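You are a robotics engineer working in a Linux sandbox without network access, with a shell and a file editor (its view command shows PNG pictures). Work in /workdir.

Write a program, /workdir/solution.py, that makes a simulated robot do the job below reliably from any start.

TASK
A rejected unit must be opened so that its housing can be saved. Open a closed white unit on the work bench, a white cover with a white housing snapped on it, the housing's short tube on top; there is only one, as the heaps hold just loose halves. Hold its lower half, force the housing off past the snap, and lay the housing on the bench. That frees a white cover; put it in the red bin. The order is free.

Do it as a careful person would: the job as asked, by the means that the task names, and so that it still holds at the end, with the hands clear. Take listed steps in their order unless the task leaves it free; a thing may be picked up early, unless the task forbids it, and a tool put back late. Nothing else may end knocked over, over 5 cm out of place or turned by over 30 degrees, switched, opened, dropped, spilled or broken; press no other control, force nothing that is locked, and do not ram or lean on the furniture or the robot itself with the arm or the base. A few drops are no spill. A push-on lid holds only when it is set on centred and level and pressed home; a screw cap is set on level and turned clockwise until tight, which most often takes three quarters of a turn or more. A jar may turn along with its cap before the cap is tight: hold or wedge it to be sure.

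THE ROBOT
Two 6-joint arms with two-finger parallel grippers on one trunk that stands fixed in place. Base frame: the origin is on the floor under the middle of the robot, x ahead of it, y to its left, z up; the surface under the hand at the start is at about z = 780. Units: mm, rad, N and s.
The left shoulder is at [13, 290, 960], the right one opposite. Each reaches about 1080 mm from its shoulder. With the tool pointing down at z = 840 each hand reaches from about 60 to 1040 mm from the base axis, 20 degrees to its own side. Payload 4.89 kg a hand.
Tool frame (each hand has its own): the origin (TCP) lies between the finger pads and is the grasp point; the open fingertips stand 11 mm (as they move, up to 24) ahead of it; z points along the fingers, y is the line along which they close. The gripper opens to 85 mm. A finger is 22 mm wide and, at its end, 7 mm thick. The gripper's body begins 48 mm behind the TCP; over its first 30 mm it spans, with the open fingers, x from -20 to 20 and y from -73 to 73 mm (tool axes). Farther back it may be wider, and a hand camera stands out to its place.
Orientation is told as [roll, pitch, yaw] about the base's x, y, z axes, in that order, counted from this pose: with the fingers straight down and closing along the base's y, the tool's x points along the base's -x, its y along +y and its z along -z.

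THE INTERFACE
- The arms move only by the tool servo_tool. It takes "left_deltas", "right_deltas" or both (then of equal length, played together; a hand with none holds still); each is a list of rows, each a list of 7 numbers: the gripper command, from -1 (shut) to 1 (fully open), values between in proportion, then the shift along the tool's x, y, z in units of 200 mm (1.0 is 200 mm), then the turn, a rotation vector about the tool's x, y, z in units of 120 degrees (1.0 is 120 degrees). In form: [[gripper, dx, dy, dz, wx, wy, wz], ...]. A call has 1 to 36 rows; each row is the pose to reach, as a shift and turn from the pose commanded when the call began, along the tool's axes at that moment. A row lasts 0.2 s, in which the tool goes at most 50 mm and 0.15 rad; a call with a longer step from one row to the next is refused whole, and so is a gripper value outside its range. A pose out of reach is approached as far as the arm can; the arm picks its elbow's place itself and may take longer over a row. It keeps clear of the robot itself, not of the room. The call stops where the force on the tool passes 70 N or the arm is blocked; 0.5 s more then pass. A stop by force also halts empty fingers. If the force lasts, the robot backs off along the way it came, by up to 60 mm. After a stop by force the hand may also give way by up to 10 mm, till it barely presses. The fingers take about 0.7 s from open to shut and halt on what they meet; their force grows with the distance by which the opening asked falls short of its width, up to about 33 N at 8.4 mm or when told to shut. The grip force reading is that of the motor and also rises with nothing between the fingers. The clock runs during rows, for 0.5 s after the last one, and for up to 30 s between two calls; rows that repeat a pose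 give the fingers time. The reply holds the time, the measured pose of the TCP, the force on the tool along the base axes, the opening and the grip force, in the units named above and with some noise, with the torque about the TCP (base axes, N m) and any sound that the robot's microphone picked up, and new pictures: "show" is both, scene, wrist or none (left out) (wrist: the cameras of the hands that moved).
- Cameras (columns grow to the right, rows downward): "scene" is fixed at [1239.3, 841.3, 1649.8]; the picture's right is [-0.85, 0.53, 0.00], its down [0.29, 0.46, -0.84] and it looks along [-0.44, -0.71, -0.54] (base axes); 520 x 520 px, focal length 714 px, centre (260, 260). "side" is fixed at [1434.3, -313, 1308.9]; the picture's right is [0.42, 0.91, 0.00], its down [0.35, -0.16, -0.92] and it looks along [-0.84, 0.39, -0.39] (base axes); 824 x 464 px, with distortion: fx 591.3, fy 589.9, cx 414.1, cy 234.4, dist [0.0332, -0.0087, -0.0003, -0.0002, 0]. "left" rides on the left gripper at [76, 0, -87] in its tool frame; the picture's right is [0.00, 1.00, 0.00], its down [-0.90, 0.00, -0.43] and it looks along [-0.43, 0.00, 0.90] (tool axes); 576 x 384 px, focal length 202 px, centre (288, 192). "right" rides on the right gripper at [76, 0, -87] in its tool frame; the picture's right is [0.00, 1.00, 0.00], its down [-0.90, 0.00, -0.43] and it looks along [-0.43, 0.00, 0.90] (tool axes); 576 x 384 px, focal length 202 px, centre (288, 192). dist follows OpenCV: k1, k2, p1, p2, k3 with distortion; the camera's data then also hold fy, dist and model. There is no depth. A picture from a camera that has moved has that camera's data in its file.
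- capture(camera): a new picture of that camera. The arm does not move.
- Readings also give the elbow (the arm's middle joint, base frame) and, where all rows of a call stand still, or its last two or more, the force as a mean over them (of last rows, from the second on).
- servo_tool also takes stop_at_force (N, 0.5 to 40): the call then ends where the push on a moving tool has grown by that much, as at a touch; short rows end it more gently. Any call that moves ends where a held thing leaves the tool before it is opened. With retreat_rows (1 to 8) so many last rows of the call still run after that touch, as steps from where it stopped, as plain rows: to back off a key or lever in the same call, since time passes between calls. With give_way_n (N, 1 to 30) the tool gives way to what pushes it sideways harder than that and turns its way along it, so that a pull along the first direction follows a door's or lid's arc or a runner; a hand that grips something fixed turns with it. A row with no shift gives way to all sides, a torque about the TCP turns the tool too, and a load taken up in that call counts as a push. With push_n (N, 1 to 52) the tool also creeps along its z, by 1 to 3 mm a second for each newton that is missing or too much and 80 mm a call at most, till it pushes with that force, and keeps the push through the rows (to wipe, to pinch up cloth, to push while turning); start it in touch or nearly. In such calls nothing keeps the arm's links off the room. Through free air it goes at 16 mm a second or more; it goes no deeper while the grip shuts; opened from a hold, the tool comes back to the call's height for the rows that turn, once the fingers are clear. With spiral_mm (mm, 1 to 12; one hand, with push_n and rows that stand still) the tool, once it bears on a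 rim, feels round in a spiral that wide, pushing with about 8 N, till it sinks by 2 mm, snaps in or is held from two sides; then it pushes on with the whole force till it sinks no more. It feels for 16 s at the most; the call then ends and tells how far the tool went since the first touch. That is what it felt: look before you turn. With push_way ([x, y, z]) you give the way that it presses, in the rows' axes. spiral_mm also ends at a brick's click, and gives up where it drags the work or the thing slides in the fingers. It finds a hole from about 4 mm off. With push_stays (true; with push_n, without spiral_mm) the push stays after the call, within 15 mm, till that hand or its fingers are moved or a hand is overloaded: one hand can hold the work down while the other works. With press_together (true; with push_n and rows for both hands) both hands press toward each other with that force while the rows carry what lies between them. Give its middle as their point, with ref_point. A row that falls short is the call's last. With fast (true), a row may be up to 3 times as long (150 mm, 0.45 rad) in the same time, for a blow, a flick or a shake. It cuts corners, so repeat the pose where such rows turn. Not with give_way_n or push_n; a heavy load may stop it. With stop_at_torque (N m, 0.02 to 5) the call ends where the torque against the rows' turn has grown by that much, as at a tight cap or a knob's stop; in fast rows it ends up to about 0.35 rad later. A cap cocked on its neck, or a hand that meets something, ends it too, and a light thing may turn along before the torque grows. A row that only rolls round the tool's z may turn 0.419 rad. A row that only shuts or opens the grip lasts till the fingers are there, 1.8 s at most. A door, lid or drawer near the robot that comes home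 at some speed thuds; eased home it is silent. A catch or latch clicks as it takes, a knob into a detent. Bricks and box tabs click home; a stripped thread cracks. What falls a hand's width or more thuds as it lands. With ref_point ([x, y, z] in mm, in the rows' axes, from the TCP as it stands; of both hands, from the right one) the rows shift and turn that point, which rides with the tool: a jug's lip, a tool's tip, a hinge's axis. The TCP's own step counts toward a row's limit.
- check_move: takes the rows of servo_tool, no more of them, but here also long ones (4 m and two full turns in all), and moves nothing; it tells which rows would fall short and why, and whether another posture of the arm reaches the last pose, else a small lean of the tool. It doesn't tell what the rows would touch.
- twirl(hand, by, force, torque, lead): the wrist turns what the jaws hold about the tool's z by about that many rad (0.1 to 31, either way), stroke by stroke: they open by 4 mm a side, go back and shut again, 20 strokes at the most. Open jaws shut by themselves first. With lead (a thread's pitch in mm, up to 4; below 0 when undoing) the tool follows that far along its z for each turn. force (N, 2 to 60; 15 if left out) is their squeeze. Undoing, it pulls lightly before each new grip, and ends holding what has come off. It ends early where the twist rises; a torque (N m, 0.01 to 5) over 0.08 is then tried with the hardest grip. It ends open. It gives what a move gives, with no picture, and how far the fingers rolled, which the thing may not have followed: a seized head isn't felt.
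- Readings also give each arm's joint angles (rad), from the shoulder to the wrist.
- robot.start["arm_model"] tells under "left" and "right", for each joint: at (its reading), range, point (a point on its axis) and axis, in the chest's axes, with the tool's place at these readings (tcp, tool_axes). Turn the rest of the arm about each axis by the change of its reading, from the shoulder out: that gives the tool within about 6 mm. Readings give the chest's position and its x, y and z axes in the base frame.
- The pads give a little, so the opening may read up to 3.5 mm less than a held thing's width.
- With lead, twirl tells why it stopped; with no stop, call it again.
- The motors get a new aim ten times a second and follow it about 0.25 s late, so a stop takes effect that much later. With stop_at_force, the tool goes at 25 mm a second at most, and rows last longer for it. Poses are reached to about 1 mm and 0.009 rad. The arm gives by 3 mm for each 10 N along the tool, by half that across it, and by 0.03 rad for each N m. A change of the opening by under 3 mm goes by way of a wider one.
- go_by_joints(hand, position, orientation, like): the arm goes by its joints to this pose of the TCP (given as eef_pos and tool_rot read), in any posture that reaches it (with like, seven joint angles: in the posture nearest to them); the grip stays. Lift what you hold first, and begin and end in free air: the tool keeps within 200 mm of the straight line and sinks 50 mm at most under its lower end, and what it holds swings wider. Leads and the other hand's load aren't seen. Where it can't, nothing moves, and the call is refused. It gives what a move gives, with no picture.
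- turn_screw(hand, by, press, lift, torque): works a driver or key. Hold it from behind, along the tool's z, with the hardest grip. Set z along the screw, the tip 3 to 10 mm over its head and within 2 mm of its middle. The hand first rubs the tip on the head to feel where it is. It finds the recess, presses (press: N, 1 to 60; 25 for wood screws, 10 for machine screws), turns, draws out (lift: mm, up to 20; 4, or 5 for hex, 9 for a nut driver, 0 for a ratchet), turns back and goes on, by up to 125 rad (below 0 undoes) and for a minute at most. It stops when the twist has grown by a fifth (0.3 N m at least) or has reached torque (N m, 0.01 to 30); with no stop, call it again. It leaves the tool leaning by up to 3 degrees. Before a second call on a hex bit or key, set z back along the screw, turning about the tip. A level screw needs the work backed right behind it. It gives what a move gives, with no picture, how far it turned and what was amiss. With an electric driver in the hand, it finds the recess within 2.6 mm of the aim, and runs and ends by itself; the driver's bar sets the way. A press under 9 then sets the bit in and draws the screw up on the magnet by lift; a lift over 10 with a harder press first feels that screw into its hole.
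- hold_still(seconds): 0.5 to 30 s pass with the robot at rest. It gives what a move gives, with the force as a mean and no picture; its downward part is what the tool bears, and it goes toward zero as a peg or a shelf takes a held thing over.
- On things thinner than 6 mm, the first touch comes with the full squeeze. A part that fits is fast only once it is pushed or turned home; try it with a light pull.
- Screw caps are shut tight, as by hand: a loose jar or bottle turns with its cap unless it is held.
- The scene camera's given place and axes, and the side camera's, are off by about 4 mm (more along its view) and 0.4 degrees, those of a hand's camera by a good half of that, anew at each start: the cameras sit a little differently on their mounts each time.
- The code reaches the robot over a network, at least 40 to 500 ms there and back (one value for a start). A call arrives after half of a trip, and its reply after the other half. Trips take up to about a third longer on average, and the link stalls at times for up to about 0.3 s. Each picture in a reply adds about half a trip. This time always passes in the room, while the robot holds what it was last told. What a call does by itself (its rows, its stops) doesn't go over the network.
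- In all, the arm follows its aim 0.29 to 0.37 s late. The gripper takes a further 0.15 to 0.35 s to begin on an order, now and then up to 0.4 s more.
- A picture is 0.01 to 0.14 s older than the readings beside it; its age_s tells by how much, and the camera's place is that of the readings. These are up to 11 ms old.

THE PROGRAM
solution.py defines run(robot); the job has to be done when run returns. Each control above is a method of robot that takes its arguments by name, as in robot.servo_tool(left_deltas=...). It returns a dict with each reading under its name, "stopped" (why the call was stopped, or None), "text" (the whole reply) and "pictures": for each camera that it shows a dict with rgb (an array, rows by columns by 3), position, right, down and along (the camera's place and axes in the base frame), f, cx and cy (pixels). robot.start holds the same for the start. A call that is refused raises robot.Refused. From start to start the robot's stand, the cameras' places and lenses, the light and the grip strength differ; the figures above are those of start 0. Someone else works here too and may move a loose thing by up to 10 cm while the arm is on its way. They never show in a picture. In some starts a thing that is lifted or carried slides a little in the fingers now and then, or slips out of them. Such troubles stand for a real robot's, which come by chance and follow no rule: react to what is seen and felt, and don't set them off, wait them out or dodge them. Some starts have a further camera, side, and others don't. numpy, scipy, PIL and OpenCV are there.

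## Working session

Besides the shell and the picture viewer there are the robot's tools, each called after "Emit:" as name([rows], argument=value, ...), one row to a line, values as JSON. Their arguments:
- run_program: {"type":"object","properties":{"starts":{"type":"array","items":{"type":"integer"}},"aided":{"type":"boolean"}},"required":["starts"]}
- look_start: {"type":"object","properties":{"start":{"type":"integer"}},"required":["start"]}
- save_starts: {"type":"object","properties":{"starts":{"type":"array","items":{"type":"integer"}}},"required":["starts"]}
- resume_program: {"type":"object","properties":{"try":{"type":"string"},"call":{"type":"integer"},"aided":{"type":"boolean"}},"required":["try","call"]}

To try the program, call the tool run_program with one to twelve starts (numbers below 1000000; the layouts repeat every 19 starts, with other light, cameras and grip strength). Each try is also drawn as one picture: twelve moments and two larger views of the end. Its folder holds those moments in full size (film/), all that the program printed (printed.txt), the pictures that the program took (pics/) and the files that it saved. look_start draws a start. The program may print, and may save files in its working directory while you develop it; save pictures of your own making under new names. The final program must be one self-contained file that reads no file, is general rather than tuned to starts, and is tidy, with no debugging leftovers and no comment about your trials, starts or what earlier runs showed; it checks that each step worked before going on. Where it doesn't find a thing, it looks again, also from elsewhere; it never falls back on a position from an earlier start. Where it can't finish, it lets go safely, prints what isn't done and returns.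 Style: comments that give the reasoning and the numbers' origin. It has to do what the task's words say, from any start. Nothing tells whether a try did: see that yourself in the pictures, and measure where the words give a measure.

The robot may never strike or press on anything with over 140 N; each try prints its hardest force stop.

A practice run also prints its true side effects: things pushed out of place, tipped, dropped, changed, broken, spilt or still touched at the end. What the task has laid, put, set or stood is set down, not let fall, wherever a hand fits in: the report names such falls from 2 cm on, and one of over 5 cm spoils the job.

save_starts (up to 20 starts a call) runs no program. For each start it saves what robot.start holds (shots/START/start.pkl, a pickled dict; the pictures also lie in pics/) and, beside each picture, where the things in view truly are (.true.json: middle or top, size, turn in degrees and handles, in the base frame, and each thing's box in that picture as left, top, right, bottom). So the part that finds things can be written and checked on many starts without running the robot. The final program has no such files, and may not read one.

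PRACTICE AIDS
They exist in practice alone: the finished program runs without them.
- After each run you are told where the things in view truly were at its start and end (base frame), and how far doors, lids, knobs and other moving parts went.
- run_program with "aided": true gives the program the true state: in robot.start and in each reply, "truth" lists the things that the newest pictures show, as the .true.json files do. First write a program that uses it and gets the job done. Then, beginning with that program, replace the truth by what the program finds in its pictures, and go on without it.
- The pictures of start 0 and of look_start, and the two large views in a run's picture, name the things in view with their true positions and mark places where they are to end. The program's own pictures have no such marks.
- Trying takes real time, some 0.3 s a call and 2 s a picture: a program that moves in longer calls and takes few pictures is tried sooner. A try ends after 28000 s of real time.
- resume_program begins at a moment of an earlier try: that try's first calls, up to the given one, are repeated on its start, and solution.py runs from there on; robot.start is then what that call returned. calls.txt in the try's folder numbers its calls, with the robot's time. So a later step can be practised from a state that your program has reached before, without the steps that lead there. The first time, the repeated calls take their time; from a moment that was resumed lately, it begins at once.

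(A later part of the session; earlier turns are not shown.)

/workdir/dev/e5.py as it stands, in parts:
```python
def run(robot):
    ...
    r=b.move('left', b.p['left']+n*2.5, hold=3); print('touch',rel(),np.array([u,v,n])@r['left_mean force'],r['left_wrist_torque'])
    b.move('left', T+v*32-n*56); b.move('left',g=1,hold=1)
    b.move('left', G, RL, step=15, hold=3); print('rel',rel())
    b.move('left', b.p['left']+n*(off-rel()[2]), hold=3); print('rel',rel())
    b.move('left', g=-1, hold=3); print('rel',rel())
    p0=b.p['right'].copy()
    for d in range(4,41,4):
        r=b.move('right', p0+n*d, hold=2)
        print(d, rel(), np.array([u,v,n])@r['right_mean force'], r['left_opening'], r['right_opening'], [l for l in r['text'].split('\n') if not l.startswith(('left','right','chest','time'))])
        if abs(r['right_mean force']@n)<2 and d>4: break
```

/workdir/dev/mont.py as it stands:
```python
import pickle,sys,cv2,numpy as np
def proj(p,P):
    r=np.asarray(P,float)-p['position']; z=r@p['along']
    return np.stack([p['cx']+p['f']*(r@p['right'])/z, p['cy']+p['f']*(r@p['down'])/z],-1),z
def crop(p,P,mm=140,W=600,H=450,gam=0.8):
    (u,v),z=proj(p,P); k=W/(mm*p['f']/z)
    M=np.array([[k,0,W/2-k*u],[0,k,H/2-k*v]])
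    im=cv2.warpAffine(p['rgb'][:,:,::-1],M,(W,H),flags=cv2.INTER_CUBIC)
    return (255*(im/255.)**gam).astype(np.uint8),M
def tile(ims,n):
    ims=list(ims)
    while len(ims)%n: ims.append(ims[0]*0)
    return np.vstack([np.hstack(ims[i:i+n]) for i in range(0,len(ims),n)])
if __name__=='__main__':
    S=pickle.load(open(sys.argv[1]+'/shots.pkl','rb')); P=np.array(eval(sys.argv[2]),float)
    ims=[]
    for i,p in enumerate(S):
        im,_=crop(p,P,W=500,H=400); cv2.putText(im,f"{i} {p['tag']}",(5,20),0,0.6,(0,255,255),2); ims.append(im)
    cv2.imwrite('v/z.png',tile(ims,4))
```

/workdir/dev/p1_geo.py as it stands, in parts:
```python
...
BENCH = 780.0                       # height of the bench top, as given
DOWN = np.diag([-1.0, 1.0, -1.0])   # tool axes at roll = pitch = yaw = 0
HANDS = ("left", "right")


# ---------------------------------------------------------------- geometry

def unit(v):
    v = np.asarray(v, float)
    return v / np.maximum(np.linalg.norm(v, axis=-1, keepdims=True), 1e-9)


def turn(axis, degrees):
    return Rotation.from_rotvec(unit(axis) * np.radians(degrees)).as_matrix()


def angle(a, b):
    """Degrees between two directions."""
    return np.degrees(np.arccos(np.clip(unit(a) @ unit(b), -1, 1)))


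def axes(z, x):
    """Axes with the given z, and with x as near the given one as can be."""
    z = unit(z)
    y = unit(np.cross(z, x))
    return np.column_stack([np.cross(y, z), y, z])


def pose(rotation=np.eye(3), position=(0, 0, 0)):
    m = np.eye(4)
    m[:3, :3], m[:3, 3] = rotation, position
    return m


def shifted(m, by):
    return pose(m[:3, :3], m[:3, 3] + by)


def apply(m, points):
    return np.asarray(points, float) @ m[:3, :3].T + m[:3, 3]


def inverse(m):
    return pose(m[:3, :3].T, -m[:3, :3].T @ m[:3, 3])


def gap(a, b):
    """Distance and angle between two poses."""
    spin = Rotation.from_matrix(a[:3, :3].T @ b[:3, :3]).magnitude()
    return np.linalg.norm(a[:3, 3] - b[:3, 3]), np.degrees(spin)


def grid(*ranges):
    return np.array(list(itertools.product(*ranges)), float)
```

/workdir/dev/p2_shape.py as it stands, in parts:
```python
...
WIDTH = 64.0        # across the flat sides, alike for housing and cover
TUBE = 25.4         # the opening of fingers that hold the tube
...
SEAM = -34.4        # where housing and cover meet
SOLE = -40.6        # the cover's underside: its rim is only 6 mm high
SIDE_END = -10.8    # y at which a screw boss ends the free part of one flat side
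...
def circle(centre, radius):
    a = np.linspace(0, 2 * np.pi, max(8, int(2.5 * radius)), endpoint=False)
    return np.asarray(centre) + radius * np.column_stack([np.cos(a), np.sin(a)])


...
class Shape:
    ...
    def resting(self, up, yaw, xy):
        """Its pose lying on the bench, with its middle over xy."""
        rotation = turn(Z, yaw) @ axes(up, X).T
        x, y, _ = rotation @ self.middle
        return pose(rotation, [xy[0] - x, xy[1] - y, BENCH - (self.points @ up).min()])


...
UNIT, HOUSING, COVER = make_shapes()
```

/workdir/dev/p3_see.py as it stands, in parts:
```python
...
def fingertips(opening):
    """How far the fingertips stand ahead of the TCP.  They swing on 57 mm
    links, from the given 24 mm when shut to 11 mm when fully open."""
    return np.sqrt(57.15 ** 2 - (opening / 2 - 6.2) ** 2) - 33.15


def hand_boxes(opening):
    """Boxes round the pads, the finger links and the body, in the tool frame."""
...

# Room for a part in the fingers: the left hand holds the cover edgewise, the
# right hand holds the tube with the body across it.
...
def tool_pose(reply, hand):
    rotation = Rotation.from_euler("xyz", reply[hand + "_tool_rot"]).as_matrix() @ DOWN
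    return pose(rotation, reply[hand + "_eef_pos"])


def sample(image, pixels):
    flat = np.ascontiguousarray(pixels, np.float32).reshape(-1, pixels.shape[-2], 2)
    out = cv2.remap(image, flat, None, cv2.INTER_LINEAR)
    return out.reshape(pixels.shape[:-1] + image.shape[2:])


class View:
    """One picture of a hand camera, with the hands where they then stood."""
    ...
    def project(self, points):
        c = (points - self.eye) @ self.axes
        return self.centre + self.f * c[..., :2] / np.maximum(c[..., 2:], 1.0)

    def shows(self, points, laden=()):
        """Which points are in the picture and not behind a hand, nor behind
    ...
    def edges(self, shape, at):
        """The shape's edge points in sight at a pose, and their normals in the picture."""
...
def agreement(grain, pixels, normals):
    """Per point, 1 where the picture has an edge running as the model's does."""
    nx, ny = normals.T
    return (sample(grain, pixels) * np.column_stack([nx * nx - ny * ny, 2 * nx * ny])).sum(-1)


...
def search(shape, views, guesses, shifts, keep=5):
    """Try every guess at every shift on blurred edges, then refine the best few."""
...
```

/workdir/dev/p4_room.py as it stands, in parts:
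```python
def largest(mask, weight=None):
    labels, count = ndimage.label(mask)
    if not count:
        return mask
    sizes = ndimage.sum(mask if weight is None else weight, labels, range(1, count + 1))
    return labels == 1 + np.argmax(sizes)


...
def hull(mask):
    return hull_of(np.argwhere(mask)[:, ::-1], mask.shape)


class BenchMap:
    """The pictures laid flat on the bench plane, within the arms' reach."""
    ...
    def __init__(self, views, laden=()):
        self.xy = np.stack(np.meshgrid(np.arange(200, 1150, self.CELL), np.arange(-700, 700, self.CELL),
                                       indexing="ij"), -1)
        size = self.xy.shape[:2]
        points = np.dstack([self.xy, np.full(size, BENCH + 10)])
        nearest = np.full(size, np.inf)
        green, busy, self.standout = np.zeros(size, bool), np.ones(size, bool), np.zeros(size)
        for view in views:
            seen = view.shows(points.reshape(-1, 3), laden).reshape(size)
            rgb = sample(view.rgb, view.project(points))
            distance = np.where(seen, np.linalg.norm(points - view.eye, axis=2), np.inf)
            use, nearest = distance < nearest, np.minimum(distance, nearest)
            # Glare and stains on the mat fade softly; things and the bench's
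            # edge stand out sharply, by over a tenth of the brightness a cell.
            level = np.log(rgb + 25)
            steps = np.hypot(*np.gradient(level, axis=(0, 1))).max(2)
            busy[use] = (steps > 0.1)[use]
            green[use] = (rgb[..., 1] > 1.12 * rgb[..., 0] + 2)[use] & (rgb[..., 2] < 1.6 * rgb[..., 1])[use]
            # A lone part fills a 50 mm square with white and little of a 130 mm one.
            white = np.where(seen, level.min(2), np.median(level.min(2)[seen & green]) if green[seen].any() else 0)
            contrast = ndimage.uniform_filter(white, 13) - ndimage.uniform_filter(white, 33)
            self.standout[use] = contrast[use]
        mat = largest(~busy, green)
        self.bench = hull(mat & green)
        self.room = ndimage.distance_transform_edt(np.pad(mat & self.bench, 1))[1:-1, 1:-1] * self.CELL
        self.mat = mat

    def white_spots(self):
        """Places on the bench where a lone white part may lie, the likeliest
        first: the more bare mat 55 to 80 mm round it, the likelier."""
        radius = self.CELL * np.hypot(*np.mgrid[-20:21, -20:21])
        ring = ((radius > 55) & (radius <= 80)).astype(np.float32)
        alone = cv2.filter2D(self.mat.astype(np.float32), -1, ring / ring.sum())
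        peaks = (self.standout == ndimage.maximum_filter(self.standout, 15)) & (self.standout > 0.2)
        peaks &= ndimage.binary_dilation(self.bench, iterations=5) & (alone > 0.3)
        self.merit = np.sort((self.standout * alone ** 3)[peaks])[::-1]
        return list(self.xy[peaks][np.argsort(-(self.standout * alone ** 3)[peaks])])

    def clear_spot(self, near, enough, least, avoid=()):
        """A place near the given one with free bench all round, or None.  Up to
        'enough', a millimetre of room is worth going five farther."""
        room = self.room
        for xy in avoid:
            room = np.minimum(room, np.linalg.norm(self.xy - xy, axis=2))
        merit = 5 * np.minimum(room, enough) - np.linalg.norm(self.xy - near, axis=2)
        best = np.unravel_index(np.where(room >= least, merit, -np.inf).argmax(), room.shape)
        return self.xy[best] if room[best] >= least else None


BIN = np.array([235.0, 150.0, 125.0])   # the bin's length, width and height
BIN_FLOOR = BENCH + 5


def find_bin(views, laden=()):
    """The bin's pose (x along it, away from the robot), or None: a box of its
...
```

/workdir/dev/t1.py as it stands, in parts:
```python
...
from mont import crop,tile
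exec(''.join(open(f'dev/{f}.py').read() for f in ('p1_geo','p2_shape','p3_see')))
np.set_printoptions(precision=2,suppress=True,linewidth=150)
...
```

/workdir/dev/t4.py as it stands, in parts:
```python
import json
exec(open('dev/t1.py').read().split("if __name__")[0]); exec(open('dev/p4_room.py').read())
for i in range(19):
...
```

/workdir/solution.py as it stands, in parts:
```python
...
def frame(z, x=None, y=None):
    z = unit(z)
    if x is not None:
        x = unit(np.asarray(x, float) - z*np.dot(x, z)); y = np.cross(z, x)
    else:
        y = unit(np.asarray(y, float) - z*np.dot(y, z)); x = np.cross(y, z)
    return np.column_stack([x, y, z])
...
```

```bash
cd /workdir; python - <<'E'
s=open('dev/p4_room.py').read()
s=s.replace("        self.merit = np.sort((self.standout * alone ** 3)[peaks])[::-1]\n","")
s=s.replace('''        mat = largest(~busy, green)
        self.bench = hull(mat & green)
        self.room = ndimage.distance_transform_edt(np.pad(mat & self.bench, 1))[1:-1, 1:-1] * self.CELL
        self.mat = mat
''','''        labels, _ = ndimage.label(busy, np.ones((3, 3)))
        busy &= np.bincount(labels.ravel())[labels] > 12    # smaller specks are glints
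        self.mat = largest(~busy, green)
        self.bench = hull(self.mat & green)
''')
old=s[s.index("    def clear_spot"):s.index("BIN = np.array")]
new='''    def mark(self, xy, radius, free):
        """Note that a part has left, or come to lie at, this place."""
        self.mat[np.linalg.norm(self.xy - xy, axis=2) < radius] = free

    def clear_spot(self, near, enough, span=0):
        """A place near the given one with free bench round it, and round the
        line reaching 'span' to each side.  Up to 'enough', a millimetre of room
        is worth going five farther."""
        room = ndimage.distance_transform_edt(np.pad(self.mat & self.bench, 1))[1:-1, 1:-1] * self.CELL
        room = ndimage.minimum_filter1d(room, 1 + 2 * int(span / self.CELL), axis=1)
        merit = 5 * np.minimum(room, enough) - np.linalg.norm(self.xy - near, axis=2)
        best = np.unravel_index(np.where(room > 55, merit, -np.inf).argmax(), room.shape)
        if room[best] <= 55:    # a part reaches that far from its middle
            raise Setback("no clear place on the bench")
        return self.xy[best]


'''
s=s.replace(old,new)
s=s.replace("BIN_FLOOR = BENCH + 5\n","BIN_LIP = 65.0                          # the height of its low front wall\nBIN_FLOOR = 5.0\n")
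s+='''

def room_in_bin(points):
    """How near to a wall these points, in the bin's frame, come when they are
    lowered straight down.  The walls' insides are 5 mm within the outline."""
    x, y, z = points.T
    length, width = BIN[:2] / 2 - 5
    front = np.maximum(z - BIN_LIP, length + x)
    others = np.maximum(z - BIN[2], np.minimum(length - x, width - np.abs(y)))
    return min(front.min(), others.min())


def white_in_bin(view, bin_at):
    """The area, in square mm, of the bin's floor that is hidden by something not red."""
    floor = apply(bin_at, grid(range(-104, 105, 2), range(-64, 65, 2), [BIN_FLOOR + 8]))
    r, g, b = sample(view.rgb, view.project(floor[view.shows(floor)])).T
    return 4 * np.count_nonzero((r < 1.6 * g) & (g > 1.6 * np.percentile(g, 30)))
'''
open('dev/p4_room.py','w').write(s)
s=open('dev/p1_geo.py').read()
s=s.replace('''HANDS = ("left", "right")
''','''HANDS = ("left", "right")


class Setback(Exception):
    """A step didn't work.  The job goes on from the state that it left."""
''')
open('dev/p1_geo.py','w').write(s)
E
cat > dev/p5_arms.py <<'E'


# ---------------------------------------------------------------- moving

def heading_and_lean(rotation):
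    """Split tool axes into a turn about the vertical and a lean after it (rad)."""
    lean = unit(np.cross(-Z, rotation[:, 2])) * np.radians(angle(-Z, rotation[:, 2]))
    flat = Rotation.from_rotvec(-lean).as_matrix() @ rotation @ DOWN.T
    return np.r_[np.arctan2(flat[1, 0], flat[0, 0]), lean]


class Load:
    """A part in the fingers: its pose in the tool frame, and how wide it holds them."""

    def __init__(self, shape, in_hand, opening):
        self.shape, self.in_hand, self.opening = shape, in_hand, opening


class Arms:
    """Moves to poses in the base frame, with an eye on what the hands hold."""

    def __init__(self, robot):
        self.robot = robot
        self.now = robot.start
        self.grip = dict.fromkeys(HANDS, 1.0)
        self.load = {}      # by hand
        self.lost = {}      # by shape: where it left the fingers
        self.heard_pop = False

    def tool(self, hand):
        return tool_pose(self.now, hand)

    def opening(self, hand):
        return self.now[hand + "_opening"]

    def held(self, hand):
        """The pose of what the hand holds."""
        return self.tool(hand) @ self.load[hand].in_hand

    def look(self, hand):
        return View({**self.now, "pictures": self.robot.capture(camera=hand)["pictures"]}, hand)

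    def rows(self, hand, poses):
        """Rows count from the measured pose, so each move mends the last one's miss."""
        steps = inverse(self.tool(hand)) @ np.array(poses)
        turns = Rotation.from_matrix(steps[:, :3, :3]).as_rotvec() / np.radians(120)
        return np.c_[np.full(len(steps), self.grip[hand]), steps[:, :3, 3] / 200, turns].tolist()

    def play(self, paths, touch=None):
        """One call.  Tells whether it ended at the touch that was asked for."""
        call = {hand + "_deltas": self.rows(hand, poses) for hand, poses in paths.items()}
        if touch:
            call["stop_at_force"] = touch
        self.now = self.robot.servo_tool(**call)
        self.heard_pop |= "pop" in self.now.get("heard", "")
        stopped = self.now["stopped"] or ""
        for hand, load in list(self.load.items()):
            left_it = "left the tool" in stopped and hand + " hand" in stopped
            if left_it or self.opening(hand) < 0.6 * load.opening:
                self.lost[load.shape] = apply(self.held(hand), load.shape.middle)
                del self.load[hand]
                raise Setback(f"the {load.shape.name} slipped out of the {hand} hand")
        if stopped and not (touch and "as much as was asked" in stopped):
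            raise Setback(stopped)
        return bool(stopped)

    def way(self, hand, goal):
        """The start and the change of position, heading and lean toward a goal.
        The last joint turns only 175 degrees each way, so the tool goes round
        the way that keeps it within half a turn of its middle."""
        start, end = (np.r_[m[:3, 3], heading_and_lean(m[:3, :3])] for m in (self.tool(hand), goal))
        wrist = self.now[hand + "_joint angles"][-1] * (1 if hand == "left" else -1)
        change = end - start
        change[3] = (wrist + change[3] + np.pi) % (2 * np.pi) - np.pi - wrist
        return start, change

    @staticmethod
    def along(start, change, fractions):
        return [pose(Rotation.from_rotvec(p[4:]).as_matrix() @ turn(Z, np.degrees(p[3])) @ DOWN, p[:3])
                for p in start + np.outer(fractions, change)]

    def go(self, step=35.0, touch=None, **goals):
        """Move the named hands in straight lines, and tell whether they touched.
        Rows stay well within their 50 mm and 0.15 rad; the last is repeated, as
        the arm follows late."""
        ways = {hand: self.way(hand, goal) for hand, goal in goals.items()}
        count = max(max(np.linalg.norm(c[:3]) / step, np.linalg.norm(c[3:]) / 0.12) for _, c in ways.values())
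        fractions = np.r_[np.linspace(0, 1, int(count) + 2)[1:], 1.0]
        for part in np.array_split(fractions, 1 + len(fractions) // 24):
            if self.play({hand: self.along(*way, part) for hand, way in ways.items()}, touch):
                return True
        for hand, goal in goals.items():
            distance, spin = gap(self.tool(hand), goal)
            if distance > 12 or spin > 4:
                raise Setback(f"the {hand} hand fell short of its aim")
        return False

    def creep(self, hand, goal):
        """Go exactly to a pose close to things, where no touch is expected."""
        for _ in range(3):
            if self.go(step=8.0, touch=5.0, **{hand: goal}):
                raise Setback(f"something is in the {hand} hand's way")
            if gap(self.tool(hand), goal)[0] < 0.6:
                break

    def reaches(self, hand, *goals):
        return "would fall short" not in self.robot.check_move(**{hand + "_deltas": self.rows(hand, goals)})["text"]

    def fingers(self, hand, width):
        """Set the opening, and return it.  Opening the fingers ends a hold."""
        self.grip[hand] = 2 * width / 85 - 1
        if width:
            self.load.pop(hand, None)
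        self.play({hand: [self.tool(hand)] * 2})
        return self.opening(hand)

    def draw_back(self, hand, distance):
        tool = self.tool(hand)
        self.go(step=15.0, **{hand: shifted(tool, -distance * tool[:3, 2])})

    def rise(self, hand, height):
        tool = self.tool(hand)
        if tool[2, 3] < height - 5:
            self.go(step=25.0, **{hand: shifted(tool, (height - tool[2, 3]) * Z)})
E
cat > dev/p6_job.py <<'E'


# ---------------------------------------------------------------- the job

# Tool poses in the part frame.
# On the tube: the fingertips reach 22 mm down it, 3 mm short of the deck, and
# the camera is over the wavy end, from where it sees most of the housing.
TUBE_GRIP = pose(axes(-Z, -Y), [0, 0, 1.5])
# On the rim: from the round end, with the tips 2 mm short of the boss.  The
# 22 mm pads lie beneath the seam, with their upper edge 2 mm under it, so they
# bear on the cover alone.  The camera sees the underside.
PAD = 11.0
RIM_GRIP = pose(axes(-Y, -Z), [0, SIDE_END + 2 + fingertips(WIDTH), SEAM - 2 - PAD])
# These two grips are at right angles.  With the unit tipped by 45 degrees both
# hands slant down to it, each from its own side, and clear the bench.
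TIPPED = axes([0, -1, 1], X)
WORK_HEIGHT = BENCH + 88    # of the mouth: the unit's lowest corner is 64 mm below it
# Hands that wait stand back and above the tallest things on a bench, their
# cameras looking over it.  The others are further places to look from.
OUTLOOKS = [(450, 280), (560, 170), (380, 170), (560, 380)]
HIGH = BENCH + 350
MATCH = 0.42        # agreement of a part in full view is 0.5 to 0.7, of other things under 0.37
SNAP_LIMIT = 35.0   # the snap gives at about 15 N; more means that both halves are pinched


class Job(Arms):
    def __init__(self, robot):
        super().__init__(robot)
        self.opened = self.housing_laid = self.cover_binned = False
        self.map = self.bin = None
        self.pinch_shift = np.zeros(3)      # what failed pinches have taught, in the part frame

    def work(self):
        """Do what remains, beginning with whatever is in the hands."""
        if not self.opened:
            if "left" in self.load:
                self.set_down("left")
            if "right" not in self.load:
                self.pick_up(UNIT, "right")
            self.force_apart()
        while not (self.housing_laid and self.cover_binned):
            if "right" in self.load:
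                self.lay_housing()
            elif "left" in self.load:
                self.bin_cover()
            elif not self.housing_laid:
                self.pick_up(HOUSING, "right")
            else:
                self.regain_cover()

    # ------------------------------------------------------------ finding

    def stand_back(self, hands=HANDS, outlook=OUTLOOKS[0]):
        for hand in hands:
            self.rise(hand, BENCH + 190)
        x, y = outlook
        self.go(**{hand: pose(DOWN, [x, y if hand == "left" else -y, HIGH]) for hand in hands})

    def surveys(self):
        """Pairs of pictures of the whole bench, each from another place."""
        if min(self.tool(hand)[2, 3] for hand in HANDS) > HIGH - 30:
            yield [self.look(hand) for hand in HANDS]
        for outlook in OUTLOOKS:
            self.stand_back(outlook=outlook)
            yield [self.look(hand) for hand in HANDS]

    @staticmethod
    def fit_lying(shape, views, xy):
        """The shape's best pose on the bench within 20 mm of xy, and its agreement."""
        guesses = [shape.resting(up, yaw, xy) for up in shape.rests for yaw in range(0, 360, 15)]
        return search(shape, views, guesses, grid(range(-20, 21, 5), range(-20, 21, 5), [0]))

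    def find(self, shape):
        """The part's pose on the bench.  One that has slipped is sought near
        that place only, so as not to take a loose half for it."""
        for views in self.surveys():
            self.map = BenchMap(views, self.load)
            self.bin = find_bin(views[:1], self.load)
            spots = self.map.white_spots()
            if shape in self.lost:
                spots = [xy for xy in spots if np.linalg.norm(xy - self.lost[shape][:2]) < 220]
            for xy in spots[:4]:
                at, score = self.fit_lying(shape, views, xy)
                # The two halves have one outline, so the other must fit worse.
                other = {COVER: HOUSING, HOUSING: COVER}.get(shape)
                if score > MATCH and (other is None or score > self.fit_lying(other, views, xy)[1]):
                    return at
        raise Setback(f"the {shape.name} is not to be seen")

    def find_again(self, shape, hand, at):
        """Its pose from close by, wherever it may have been moved meanwhile."""
        view = self.look(hand)
        fit, score = search(shape, [view], [at], grid(range(-9, 10, 3), range(-9, 10, 3), [0]))
        if score > MATCH + 0.05:
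            return fit
        middle = apply(at, shape.middle)[:2]
        for xy in BenchMap([view], self.load).white_spots()[:3]:
            if np.linalg.norm(xy - middle) < 150:
                fit, score = self.fit_lying(shape, [view], xy)
                if score > MATCH + 0.05:
                    return fit
        raise Setback(f"the {shape.name} is no longer where it was")

    def check_hold(self, hand, cameras):
        """See how the part sits in the fingers.  It may have slid along the
        pads, swung between them, or spun a little."""
        load, tool = self.load[hand], self.tool(hand)
        pads = pose(position=[0, 0, 10])
        guesses = [tool @ pads @ pose(turn(Y, swing) @ turn(Z, spin)) @ inverse(pads) @ load.in_hand
                   for swing in range(-24, 25, 8) for spin in ((-10, 0, 10) if hand == "right" else (0,))]
        shifts = grid(range(-12, 13, 3), [0], range(-6, 16, 3)) @ tool[:3, :3].T
        at, score = search(load.shape, [self.look(camera) for camera in cameras], guesses, shifts)
        if score > 0.25:    # less than in full view: the part is in the hand's shade
            load.in_hand = inverse(tool) @ at
        return score > 0.25

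    # ------------------------------------------------------------ picking up and setting down

    def grasp_for(self, shape, hand, at):
        """The tool pose that takes a part from the bench."""
        if shape is COVER:
            # Upright, across the flats and clear of the boss, the tips just off
            # the bench; first choice is the camera away from the bin.
            x, y, _ = apply(at, [0, SIDE_END + PAD + 2, SOLE])
            choices = [pose(axes(-Z, np.cross(s * at[:3, 0], Z)), [x, y, BENCH + 1 + fingertips(WIDTH)])
                       for s in (-1, 1)]
            if self.bin is not None:
                choices.sort(key=lambda m: m[:3, 0] @ (self.bin[:3, 3] - m[:3, 3]))
        else:
            # The tube is round, so a wrist at its limit may take it a little turned.
            choices = [at @ TUBE_GRIP @ pose(turn(Z, spin)) for spin in (0, -15, 15)]
        for grasp in choices:
            start, change = self.way(hand, grasp)
            if self.reaches(hand, *self.along(start, change, [0.25, 0.5, 0.75, 1])):
                return grasp
        raise Setback(f"the {shape.name} is out of reach")

    def pick_up(self, shape, hand):
        # The tube gets 11 mm of play a side, the cover as much as the hand has.
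        width, wide_open = (WIDTH, 85) if shape is COVER else (TUBE, TUBE + 22)
        at = self.find(shape)
        self.map.mark(apply(at, shape.middle)[:2], 75, free=True)
        self.fingers(hand, wide_open)
        for _ in range(4):      # till a look from above the grasp confirms it
            grasp = self.grasp_for(shape, hand, at)
            self.go(**{hand: shifted(grasp, -70 * grasp[:3, 2])})
            before, at = at, self.find_again(shape, hand, at)
            distance, spin = gap(before, at)
            if distance < 12 and spin < 10:
                break
        grasp = self.grasp_for(shape, hand, at)
        try:
            self.go(**{hand: shifted(grasp, -35 * grasp[:3, 2])})
            self.creep(hand, grasp)
            if abs(self.fingers(hand, 0) - width) > 2:
                raise Setback(f"the fingers missed the {shape.name}")
        except Setback:
            self.fingers(hand, wide_open)
            self.draw_back(hand, 50)
            raise
        self.load[hand] = Load(shape, inverse(self.tool(hand)) @ at, self.opening(hand))
        self.lost.pop(shape, None)
        self.go(step=15.0, **{hand: shifted(self.tool(hand), 30 * Z)})

    def lowest(self, hand):
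        """The height of the held part's lowest point."""
        return apply(self.held(hand), self.load[hand].shape.points)[:, 2].min()

    def lower_onto(self, hand, level):
        """Lower the held part by feel.  Tells whether it met something at that
        level, give or take what the part may have slid unseen."""
        if self.lowest(hand) > level + 25:
            if self.go(step=10.0, touch=6.0, **{hand: shifted(self.tool(hand), (level + 20 - self.lowest(hand)) * Z)}):
                return False
        goal = shifted(self.tool(hand), (level - 12 - self.lowest(hand)) * Z)
        return self.go(step=3.0, touch=3.0, **{hand: goal}) and self.lowest(hand) < level + 10

    def set_down(self, hand):
        """Set the held part on a clear place of the bench, and draw the hand away."""
        shape = self.load[hand].shape
        for place in self.lost.values():
            self.map.mark(place[:2], 90, free=False)
        for _ in range(3):
            xy = self.map.clear_spot(apply(self.held(hand), shape.middle)[:2], enough=90)
            if hand == "right":     # held by the tube, it can be laid just as it will rest
                self.check_hold(hand, [hand])
                yaw = np.degrees(np.arctan2(*self.held(hand)[1::-1, 0]))
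                goal = shifted(shape.resting(shape.rests[0], yaw, xy), 30 * Z) @ inverse(self.load[hand].in_hand)
            else:
                goal = shifted(self.tool(hand), np.r_[xy - apply(self.held(hand), shape.middle)[:2], 0])
            self.go(step=25.0, **{hand: goal})
            if self.lower_onto(hand, BENCH):
                at = self.held(hand)
                self.fingers(hand, min(self.opening(hand) + 22, 85))
                self.draw_back(hand, 70)
                return at
            self.go(step=15.0, **{hand: shifted(self.tool(hand), 30 * Z)})
            self.map.mark(xy, 30, free=False)
        raise Setback(f"the {shape.name} doesn't come to rest on the bench")

    # ------------------------------------------------------------ opening the unit

    def present(self):
        """Bring the unit to the tipped pose with the left hand facing it, and
        return its pose as both cameras see it."""
        x = self.held("right")[0, 3]
        # The low cameras stand some 130 mm to each side of the unit.
        x, y = self.map.clear_spot([x - 20, 10], enough=90, span=130)
        aim = pose(TIPPED, [x, y - 20, WORK_HEIGHT])
        self.fingers("left", 46)
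        self.go(step=25.0, right=aim @ inverse(self.load["right"].in_hand))
        if gap(self.tool("left"), aim @ RIM_GRIP)[0] > 200:
            self.go(left=aim @ pose(position=[0, 170, -10]) @ RIM_GRIP)
        self.go(left=aim @ pose(position=[0, 75, -10]) @ RIM_GRIP)
        for _ in range(3):
            if not self.check_hold("right", HANDS):
                break
            if self.tube_depth() < 9:
                break
            distance, spin = gap(self.held("right"), aim)
            if distance < 6 and spin < 5:
                return self.held("right")
            self.go(step=15.0, right=aim @ inverse(self.load["right"].in_hand))
        self.draw_back("left", 100)
        self.set_down("right")
        raise Setback("the unit sits badly in the fingers; taking it afresh")

    def tube_depth(self):
        """How far the right fingertips reach down the tube."""
        return -apply(inverse(self.load["right"].in_hand), [0, 0, fingertips(TUBE)])[2]

    def pinch_cover(self, at):
        """Take the cover's rim with the left hand.  The rim is only 6 mm high,
        so half-open fingers first feel for the underside, between the round
        end and the pins."""
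        def left(x, y, z):
            return at @ pose(RIM_GRIP[:3, :3], [x, y, z])

        under = SOLE - PAD
        self.go(left=left(0, 62, under - 6))
        self.creep("left", left(0, 32, under - 6))
        touched = self.go(step=1.5, touch=3.0, left=left(0, 32, under + 6))
        miss = (inverse(at) @ self.tool("left"))[2, 3] - under
        if not touched or abs(miss) > 3.5:
            raise Setback("the cover's underside is not where it was seen")
        self.go(left=left(0, 32, under + miss - 4))
        self.fingers("left", 80)
        self.creep("left", left(*(RIM_GRIP[:3, 3] + miss * Z + self.pinch_shift)))
        width = self.fingers("left", 0)
        if abs(width - WIDTH) > 1.5:
            # Too wide is on the boss; a little narrow, on the round end; else under the rim.
            self.pinch_shift += 2 * Y if width > WIDTH else -2 * Y if width > 45 else Z
            raise Setback("the fingers missed the cover's flat sides")
        return shifted(at, miss * at[:3, 2])

    def pull(self, at):
        """Draw the housing off along its tube, 4 mm at a time: the arms give,
        so that each step adds about 5 N.  Returns when the hands are apart."""
        n = at[:3, 2]

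        def spread():
            return n @ (self.tool("right")[:3, 3] - self.tool("left")[:3, 3])

        first, slack = spread(), self.tool("right")
        for _ in range(10):
            self.play({"right": [shifted(self.tool("right"), 4 * n)] * 3})
            force, moved = -n @ self.now["right_mean force"], spread() - first
            if moved > 6 and force < 2.5:
                return
            if not self.heard_pop and (force > SNAP_LIMIT or moved > 2):
                self.pinch_shift += -Z if force > 20 else 0.5 * Z
                break
        self.go(step=5.0, right=slack)
        raise Setback("the grip slid before the snap gave")

    def force_apart(self):
        try:
            at = self.pinch_cover(self.present())
            self.load["left"] = Load(COVER, inverse(self.tool("left")) @ at, self.opening("left"))
            self.heard_pop = False
            self.pull(at)
            self.opened = True
        except Setback:
            self.opened = self.heard_pop and "left" in self.load or self.heard_pop and COVER in self.lost
            raise
        finally:
            self.part_hands()

    def part_hands(self):
        """Note who has what after a pull, and take the left hand aside."""
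        if self.opened:
            if "right" in self.load:
                self.load["right"].shape = HOUSING
                self.draw_back("right", 20)     # till the cover's inner posts are out
            elif UNIT in self.lost:
                self.lost[HOUSING] = self.lost.pop(UNIT)
        elif "right" in self.load:
            self.lost.pop(COVER, None)
            self.fingers("left", 85)
        elif "left" in self.load:
            self.lost.pop(UNIT, None)
            self.load["left"].shape = UNIT
            self.draw_back("right", 80)
            return
        if self.tool("left")[2, 3] < BENCH + 150:
            self.go(step=20.0, left=shifted(self.tool("left"), [0, 85, 15]))

    # ------------------------------------------------------------ putting the halves away

    def lay_housing(self):
        at = self.set_down("right")
        self.lost[HOUSING] = apply(at, HOUSING.middle)
        at = self.find_again(HOUSING, "right", at)
        self.housing_laid = True
        del self.lost[HOUSING]
        self.map.mark(apply(at, HOUSING.middle)[:2], 55, free=False)
        self.stand_back(["right"])

    def over_bin(self, forward, aside, position):
        """A left tool pose in the bin's frame.  The jaws lie along the bin, where
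        there is room for them, with the camera to the right.  The hand leans
        toward its own shoulder, which lifts the camera and lengthens the reach."""
        return pose(turn(Y, -forward) @ turn(X, -aside) @ axes(-Z, -Y), position)

    def see_bin(self):
        """Find the bin from close by; the rough place comes from a survey."""
        surveys = self.surveys()
        for _ in range(4):
            if self.bin is not None:
                self.rise("left", BENCH + 200)
                x, y, _ = self.bin[:3, 3]
                self.go(left=self.over_bin(10, 0, [x - 180, y, BENCH + 230]))
                self.bin = find_bin([self.look("left")], self.load)
                if self.bin is not None and np.hypot(*(self.bin[:2, 3] - [x, y])) < 50:
                    return
            if self.bin is None:
                self.bin = find_bin(next(surveys), self.load)
        raise Setback("the red bin is not to be seen")

    def plan_bin(self):
        """Tool poses above the bin and with the cover on its floor: the least
        forward lean in reach, and the place that keeps farthest from the walls."""
        boxes = np.concatenate([hand_boxes(WIDTH + 12), [CAMERA_BOX]])
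        hand = np.concatenate([grid(*np.linspace(low, high, 6).T) for low, high in boxes])
        cover = apply(self.load["left"].in_hand, COVER.points[::5])
        for forward in range(0, 51, 10):
            choices = []
            for aside, x, y in grid([0, 10, 20, 30], range(-50, 21, 10), range(-36, 37, 4)):
                tool = self.over_bin(forward, aside, [x, y, 0])
                tool[2, 3] = BIN_FLOOR - apply(tool, cover)[:, 2].min()
                room = room_in_bin(apply(tool, np.vstack([hand, cover])))
                choices.append((min(room, 18) + 0.1 * aside - 0.02 * abs(x), room, tool))
            _, room, tool = max(choices, key=lambda c: c[0])
            down = self.bin @ tool
            above = shifted(down, (BIN[2] + 15) * Z)
            if room > 8 and self.reaches("left", shifted(above, 20 * X), down):
                return above, down
        raise Setback("the bin is out of reach")

    def bin_cover(self):
        self.see_bin()
        for _ in range(3):      # till it is still where it was when the hand set out
            self.check_hold("left", ["left"])
            above, down = self.plan_bin()
            self.go(step=25.0, left=above)
            planned, self.bin = self.bin, find_bin([self.look("left")], self.load)
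            if self.bin is None:
                self.bin = planned
                raise Setback("the bin is no longer where it was")
            distance, spin = gap(planned, self.bin)
            if distance < 10 and spin < 6:
                break
        else:
            raise Setback("the bin's place is uncertain")
        try:
            if not self.lower_onto("left", BENCH + BIN_FLOOR):
                raise Setback("the hand met the bin before the cover reached its floor")
            self.lost[COVER] = apply(self.held("left"), COVER.middle)
            self.fingers("left", WIDTH + 12)
        finally:
            self.go(step=15.0, left=above)
        self.cover_binned = self.cover_in_bin()
        if not self.cover_binned:
            raise Setback("the cover is not to be seen in the bin")

    def cover_in_bin(self):
        """Look down on the bin's floor, with the camera over its middle line."""
        self.rise("left", BENCH + 200)
        for forward in range(10, 51, 10):
            goal = self.bin @ self.over_bin(forward, 0, [-40, 70, 210])
            if self.reaches("left", goal):
                self.go(left=goal)
                view = self.look("left")
                seen = find_bin([view])
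                return white_in_bin(view, self.bin if seen is None else seen) > 1500    # a third of the cover
        return False

    def regain_cover(self):
        self.fingers("left", 85)
        if self.bin is not None and np.linalg.norm(self.lost[COVER][:2] - self.bin[:2, 3]) < 200:
            self.cover_binned = self.cover_in_bin()
        if not self.cover_binned:
            self.pick_up(COVER, "left")

    def leave(self):
        """Set down whatever is still held, and take the hands clear."""
        for hand in list(self.load):
            try:
                self.set_down(hand)
            except (Setback, self.robot.Refused) as why:
                print("Could not set down what the hand holds:", why)
        try:
            self.stand_back()
        except (Setback, self.robot.Refused) as why:
            print("Could not stand back:", why)


def run(robot):
    job = Job(robot)
    for _ in range(12):
        try:
            job.work()
            break
        except (Setback, robot.Refused) as why:
            print("Setback:", why)
    job.leave()
    steps = {"opening the unit": job.opened, "laying the housing on the bench": job.housing_laid,
             "putting the cover in the red bin": job.cover_binned}
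    undone = [step for step, done in steps.items() if not done]
    print("Not done: " + ", ".join(undone) if undone else "Done: housing on the bench, cover in the red bin.")
E
python - <<'E'
s=open('/workdir/dev/p3_see.py').read()
s=s.replace('''# Room for a part''','''CAMERA_BOX = ([30, -25, -125], [102, 25, -70])      # the camera on its bracket

# Room for a part''')
open('/workdir/dev/p3_see.py','w').write(s)
E
cat > dev/tail.py <<'E'


# ======== development logging only
import pickle as _pk, time as _tm
np.set_printoptions(precision=1, suppress=True, linewidth=200)
_LOG = []; _J = []
def _t(): return '%5.1f' % _J[0].now['time_s']
def _wrap(obj, name, fmt):
    f = getattr(obj, name) if not isinstance(obj, dict) else obj[name]
    def g(*a, **k):
        r = f(*a, **k)
        try: s = fmt(r, *a, **k)
        except Exception as e: s = 'fmt ' + repr(e)
        if s: print(_t(), name, s)
        return r
    if isinstance(obj, dict): obj[name] = g
    else: setattr(obj, name, g)
_init = Job.__init__
def _i(self, robot): _init(self, robot); _J.append(self)
Job.__init__ = _i
def _look(self, hand):
    c = self.robot.capture(camera=hand)
    r = {**{k: v for k, v in self.now.items() if k not in ('pictures', 'text', 'arm_model')}, 'pictures': c['pictures'], 'truth': c.get('truth')}
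    v = View(r, hand); v.k = len(_LOG); _LOG.append({'reply': r, 'cam': hand, 'load': list(self.load), 'fits': []}); return v
Arms.look = _look
def _s(r, shape, views, *a, **k):
    for v in views: _LOG[v.k]['fits'].append((shape.name, r[0], r[1]))
    return f"{shape.name} v{[v.k for v in views]} {r[1]:.2f} {r[0][:3,3]} n{100*r[0][:3,2]} u{100*r[0][:3,0]}"
_wrap(globals(), 'search', _s)
_wrap(globals(), 'find_bin', lambda r, views, *a: f"v{[v.k for v in views]} " + ('None' if r is None else f"{r[:2,3]} {np.degrees(np.arctan2(r[1,0], r[0,0])):.1f}"))
_wrap(globals(), 'white_in_bin', lambda r, *a: str(r))
def _ch(r, s, hand, cams):
    m = s.load[hand].in_hand @ (TUBE_GRIP if hand == 'right' else RIM_GRIP)
    return f"{hand} {r} off {m[:3,3]} rot {np.degrees(Rotation.from_matrix(m[:3,:3]).as_rotvec())}"
_wrap(Job, 'check_hold', _ch)
_wrap(Arms, 'fingers', lambda r, s, h, w: f"{h} {r}" if not w else '')
_pc = Job.pinch_cover
def _pc2(self, at):
    r = _pc(self, at); print(_t(), 'miss %.1f' % ((inverse(at) @ r)[2, 3]), 'tcp', (inverse(r) @ self.tool('left'))[:3, 3]); return r
Job.pinch_cover = _pc2
_wrap(Job, 'lower_onto', lambda r, s, h, l: f"{h} {r} {s.lowest(h) - l:.1f}")
_wrap(Job, 'plan_bin', lambda r, s: f"{r[1][:3,3]} z{100*r[1][:3,2]}")
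_wrap(Job, 'pull', lambda r, s, at: f"pop {s.heard_pop}")
_run = run
def run(robot):
    try: _run(robot)
    finally:
        print('time', _t()); _pk.dump(_LOG, open('log.pkl', 'wb'))
E
cat > dev/mk.sh <<'E'
#!/bin/bash
cd /workdir
{ cat dev/p1_geo.py dev/p2_shape.py dev/p3_see.py dev/p4_room.py dev/p5_arms.py dev/p6_job.py; for f in "$@"; do cat dev/$f.py; done; } > solution.py
python -c "import solution" && wc -l solution.py
E
chmod +x dev/mk.sh; dev/mk.sh tail
```

```text
1093 solution.py
```

Emit:
run_program(starts=[0], aided=true)

```text
start 0: the program ran to its end; ended at 106 s after 63 calls; force stops 0; side effects: none; picture: runs/009_start0/film.png
truly, at the start (base frame, mm): plastic cover middle [641.0, -157.0, 789.0], turned -89.0 degrees; reject bin middle [950.0, 115.0, 842.0], turned -90.0 degrees; spray bottle trigger middle [820.0, -354.0, 1005.0], turned to -0.0 degrees (shut 0.0, open 20.0); plastic housing middle [645.0, -147.0, 814.0], turned -89.0 degrees
truly, at the end (base frame, mm): plastic cover middle [969.0, 119.0, 794.0], turned -83.0 degrees; reject bin middle [950.0, 115.0, 842.0], turned -90.0 degrees; spray bottle trigger middle [820.0, -354.0, 1005.0], turned to -0.0 degrees (shut 0.0, open 20.0)
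truly, parts that move: spray bottle trigger turns from 0 (shut) to 20 (open) degrees: -0 at the start, -0 to -0 on the way, -0 at the end; ink pad lid turns from 180 (shut) to 0 (open) degrees: -0 at the start, -0 to -0 on the way, -0 at the end
  0.0 find_bin v[0] [960.3 115.7] 0.2
  0.0 search unit v[0, 1] 0.53 [ 647.7 -141.2  830.6] n[13.3 14.7 98. ] u[ 99.1  -1.4 -13.2]
  9.1 search unit v[2] 0.64 [ 645.9 -140.6  831.4] n[13.3 16.9 97.7] u[ 99.1  -1.6 -13.2]
 17.4 fingers right 25.6
 28.8 search unit v[3, 4] 0.41 [624.   -7.  866.8] n[ -2.4 -69.4  71.9] u[100.   -0.5   2.8]
 28.8 check_hold right True off [-3.8  1.   3.5] rot [ 1.3  1.2 -0.8]
 48.0 fingers left 63.9
 48.0 miss 3.2 tcp [ -0.   10.5 -46.8]
 53.2 pull pop True
 56.4 search housing v[5] 0.58 [622.5 -38.1 893.3] n[ -0.1 -74.3  66.9] u[100.    1.1   1.3]
 56.4 check_hold right True off [ 0.9  1.5 -0.7] rot [ 0.  -2.8 -0.9]
 63.1 lower_onto right True 2.4
 66.5 search housing v[6] 0.69 [625.  -21.4 814.4] n[ -0.6  -0.6 100. ] u[100.    1.1   0.6]
 81.3 find_bin v[7] [948.1 115.4] -0.6
 81.3 search cover v[8] 0.26 [782.7 161.2 996.9] n[ 3.8 99.7 -6.3] u[-98.4   2.6 -17.8]
 81.3 check_hold left True off [2.  0.8 2.2] rot [0.3 3.9 1.4]
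 81.3 plan_bin [947.9  91.4 853.1] z[ 31.8 -34.5 -88.3]
 86.4 find_bin v[9] [957.5 115.7] -0.7
 95.2 lower_onto left True 0.2
101.5 find_bin v[10] [954.4 117.4] 1.5
101.5 white_in_bin 9308
Done: housing on the bench, cover in the red bin.
time 106.2
```

View /workdir/runs/009_start0/film.png

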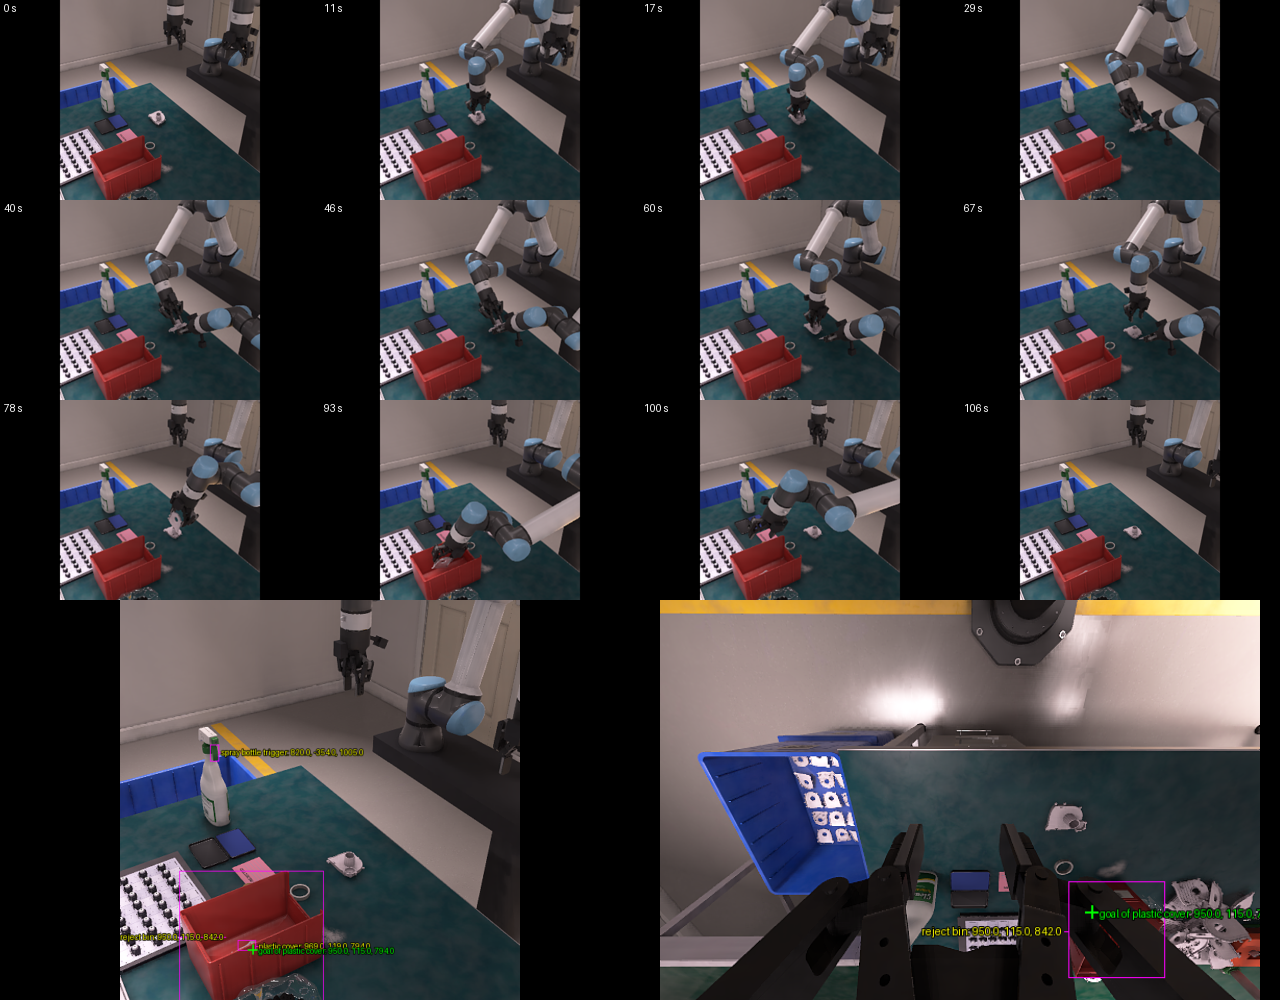

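```bash
cd /workdir; cat > dev/ov.py <<'E'
import sys,pickle,time; sys.path.insert(0,'dev')
from mont import crop,tile
exec(''.join(open(f'dev/{f}.py').read() for f in ('p1_geo','p2_shape','p3_see','p4_room','p5_arms','p6_job')))
np.set_printoptions(precision=2,suppress=True,linewidth=170)
SH={s.name:s for s in (UNIT,HOUSING,COVER)}
def load(run):
    import glob
    L=pickle.load(open(glob.glob(f'runs/{run}*/log.pkl')[0],'rb')); V=[]
    for e in L:
        v=View(e['reply'],e['cam']); v.p=e['reply']['pictures'][e['cam']]; v.e=e; V.append(v)
    return V
def draw(v,shape,at,txt='',W=480,H=400,mm=130,dots=True):
    im,M=crop(v.p,apply(at,shape.middle),mm=mm,W=W,H=H,gam=0.7)
    pts,nr=v.edges(shape,at); px=v.project(pts)
    if len(pts) and dots:
        ag=agreement(v.grain,px,nr)
        for q,a in zip(px@M[:,:2].T+M[:,2],ag): cv2.circle(im,(int(round(q[0])),int(round(q[1]))),1,(0,255,0) if a>0.4 else (0,0,255),-1)
    cv2.putText(im,txt,(5,20),0,0.6,(0,255,255),2); return im
def whole(v,txt=''):
    im=(255*(v.p['rgb'][:,:,::-1]/255.)**0.8).astype(np.uint8); im=cv2.resize(im,(480,320),interpolation=cv2.INTER_AREA); im=np.pad(im,((0,80),(0,0),(0,0)))
    cv2.putText(im,txt,(5,350),0,0.6,(0,255,255),2); return im
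if __name__=='__main__':
    V=load(sys.argv[1]); ims=[]
    for a in sys.argv[2:]:
        k=int(a.rstrip('wr')); v=V[k]
        if a.endswith('w') or not v.e['fits']: ims.append(whole(v,a))
        else:
            n,at,sc=max(v.e['fits'],key=lambda f:f[2]); ims.append(draw(v,SH[n],at,f'{k} {n} {sc:.2f}',dots=not a.endswith('r')))
    cv2.imwrite('v/z.png',tile(ims,4))
E
python dev/ov.py 009 2 3 3r 4 5 6 7w 8 8r 9w 10w 3w
```

```text
(no output)
```

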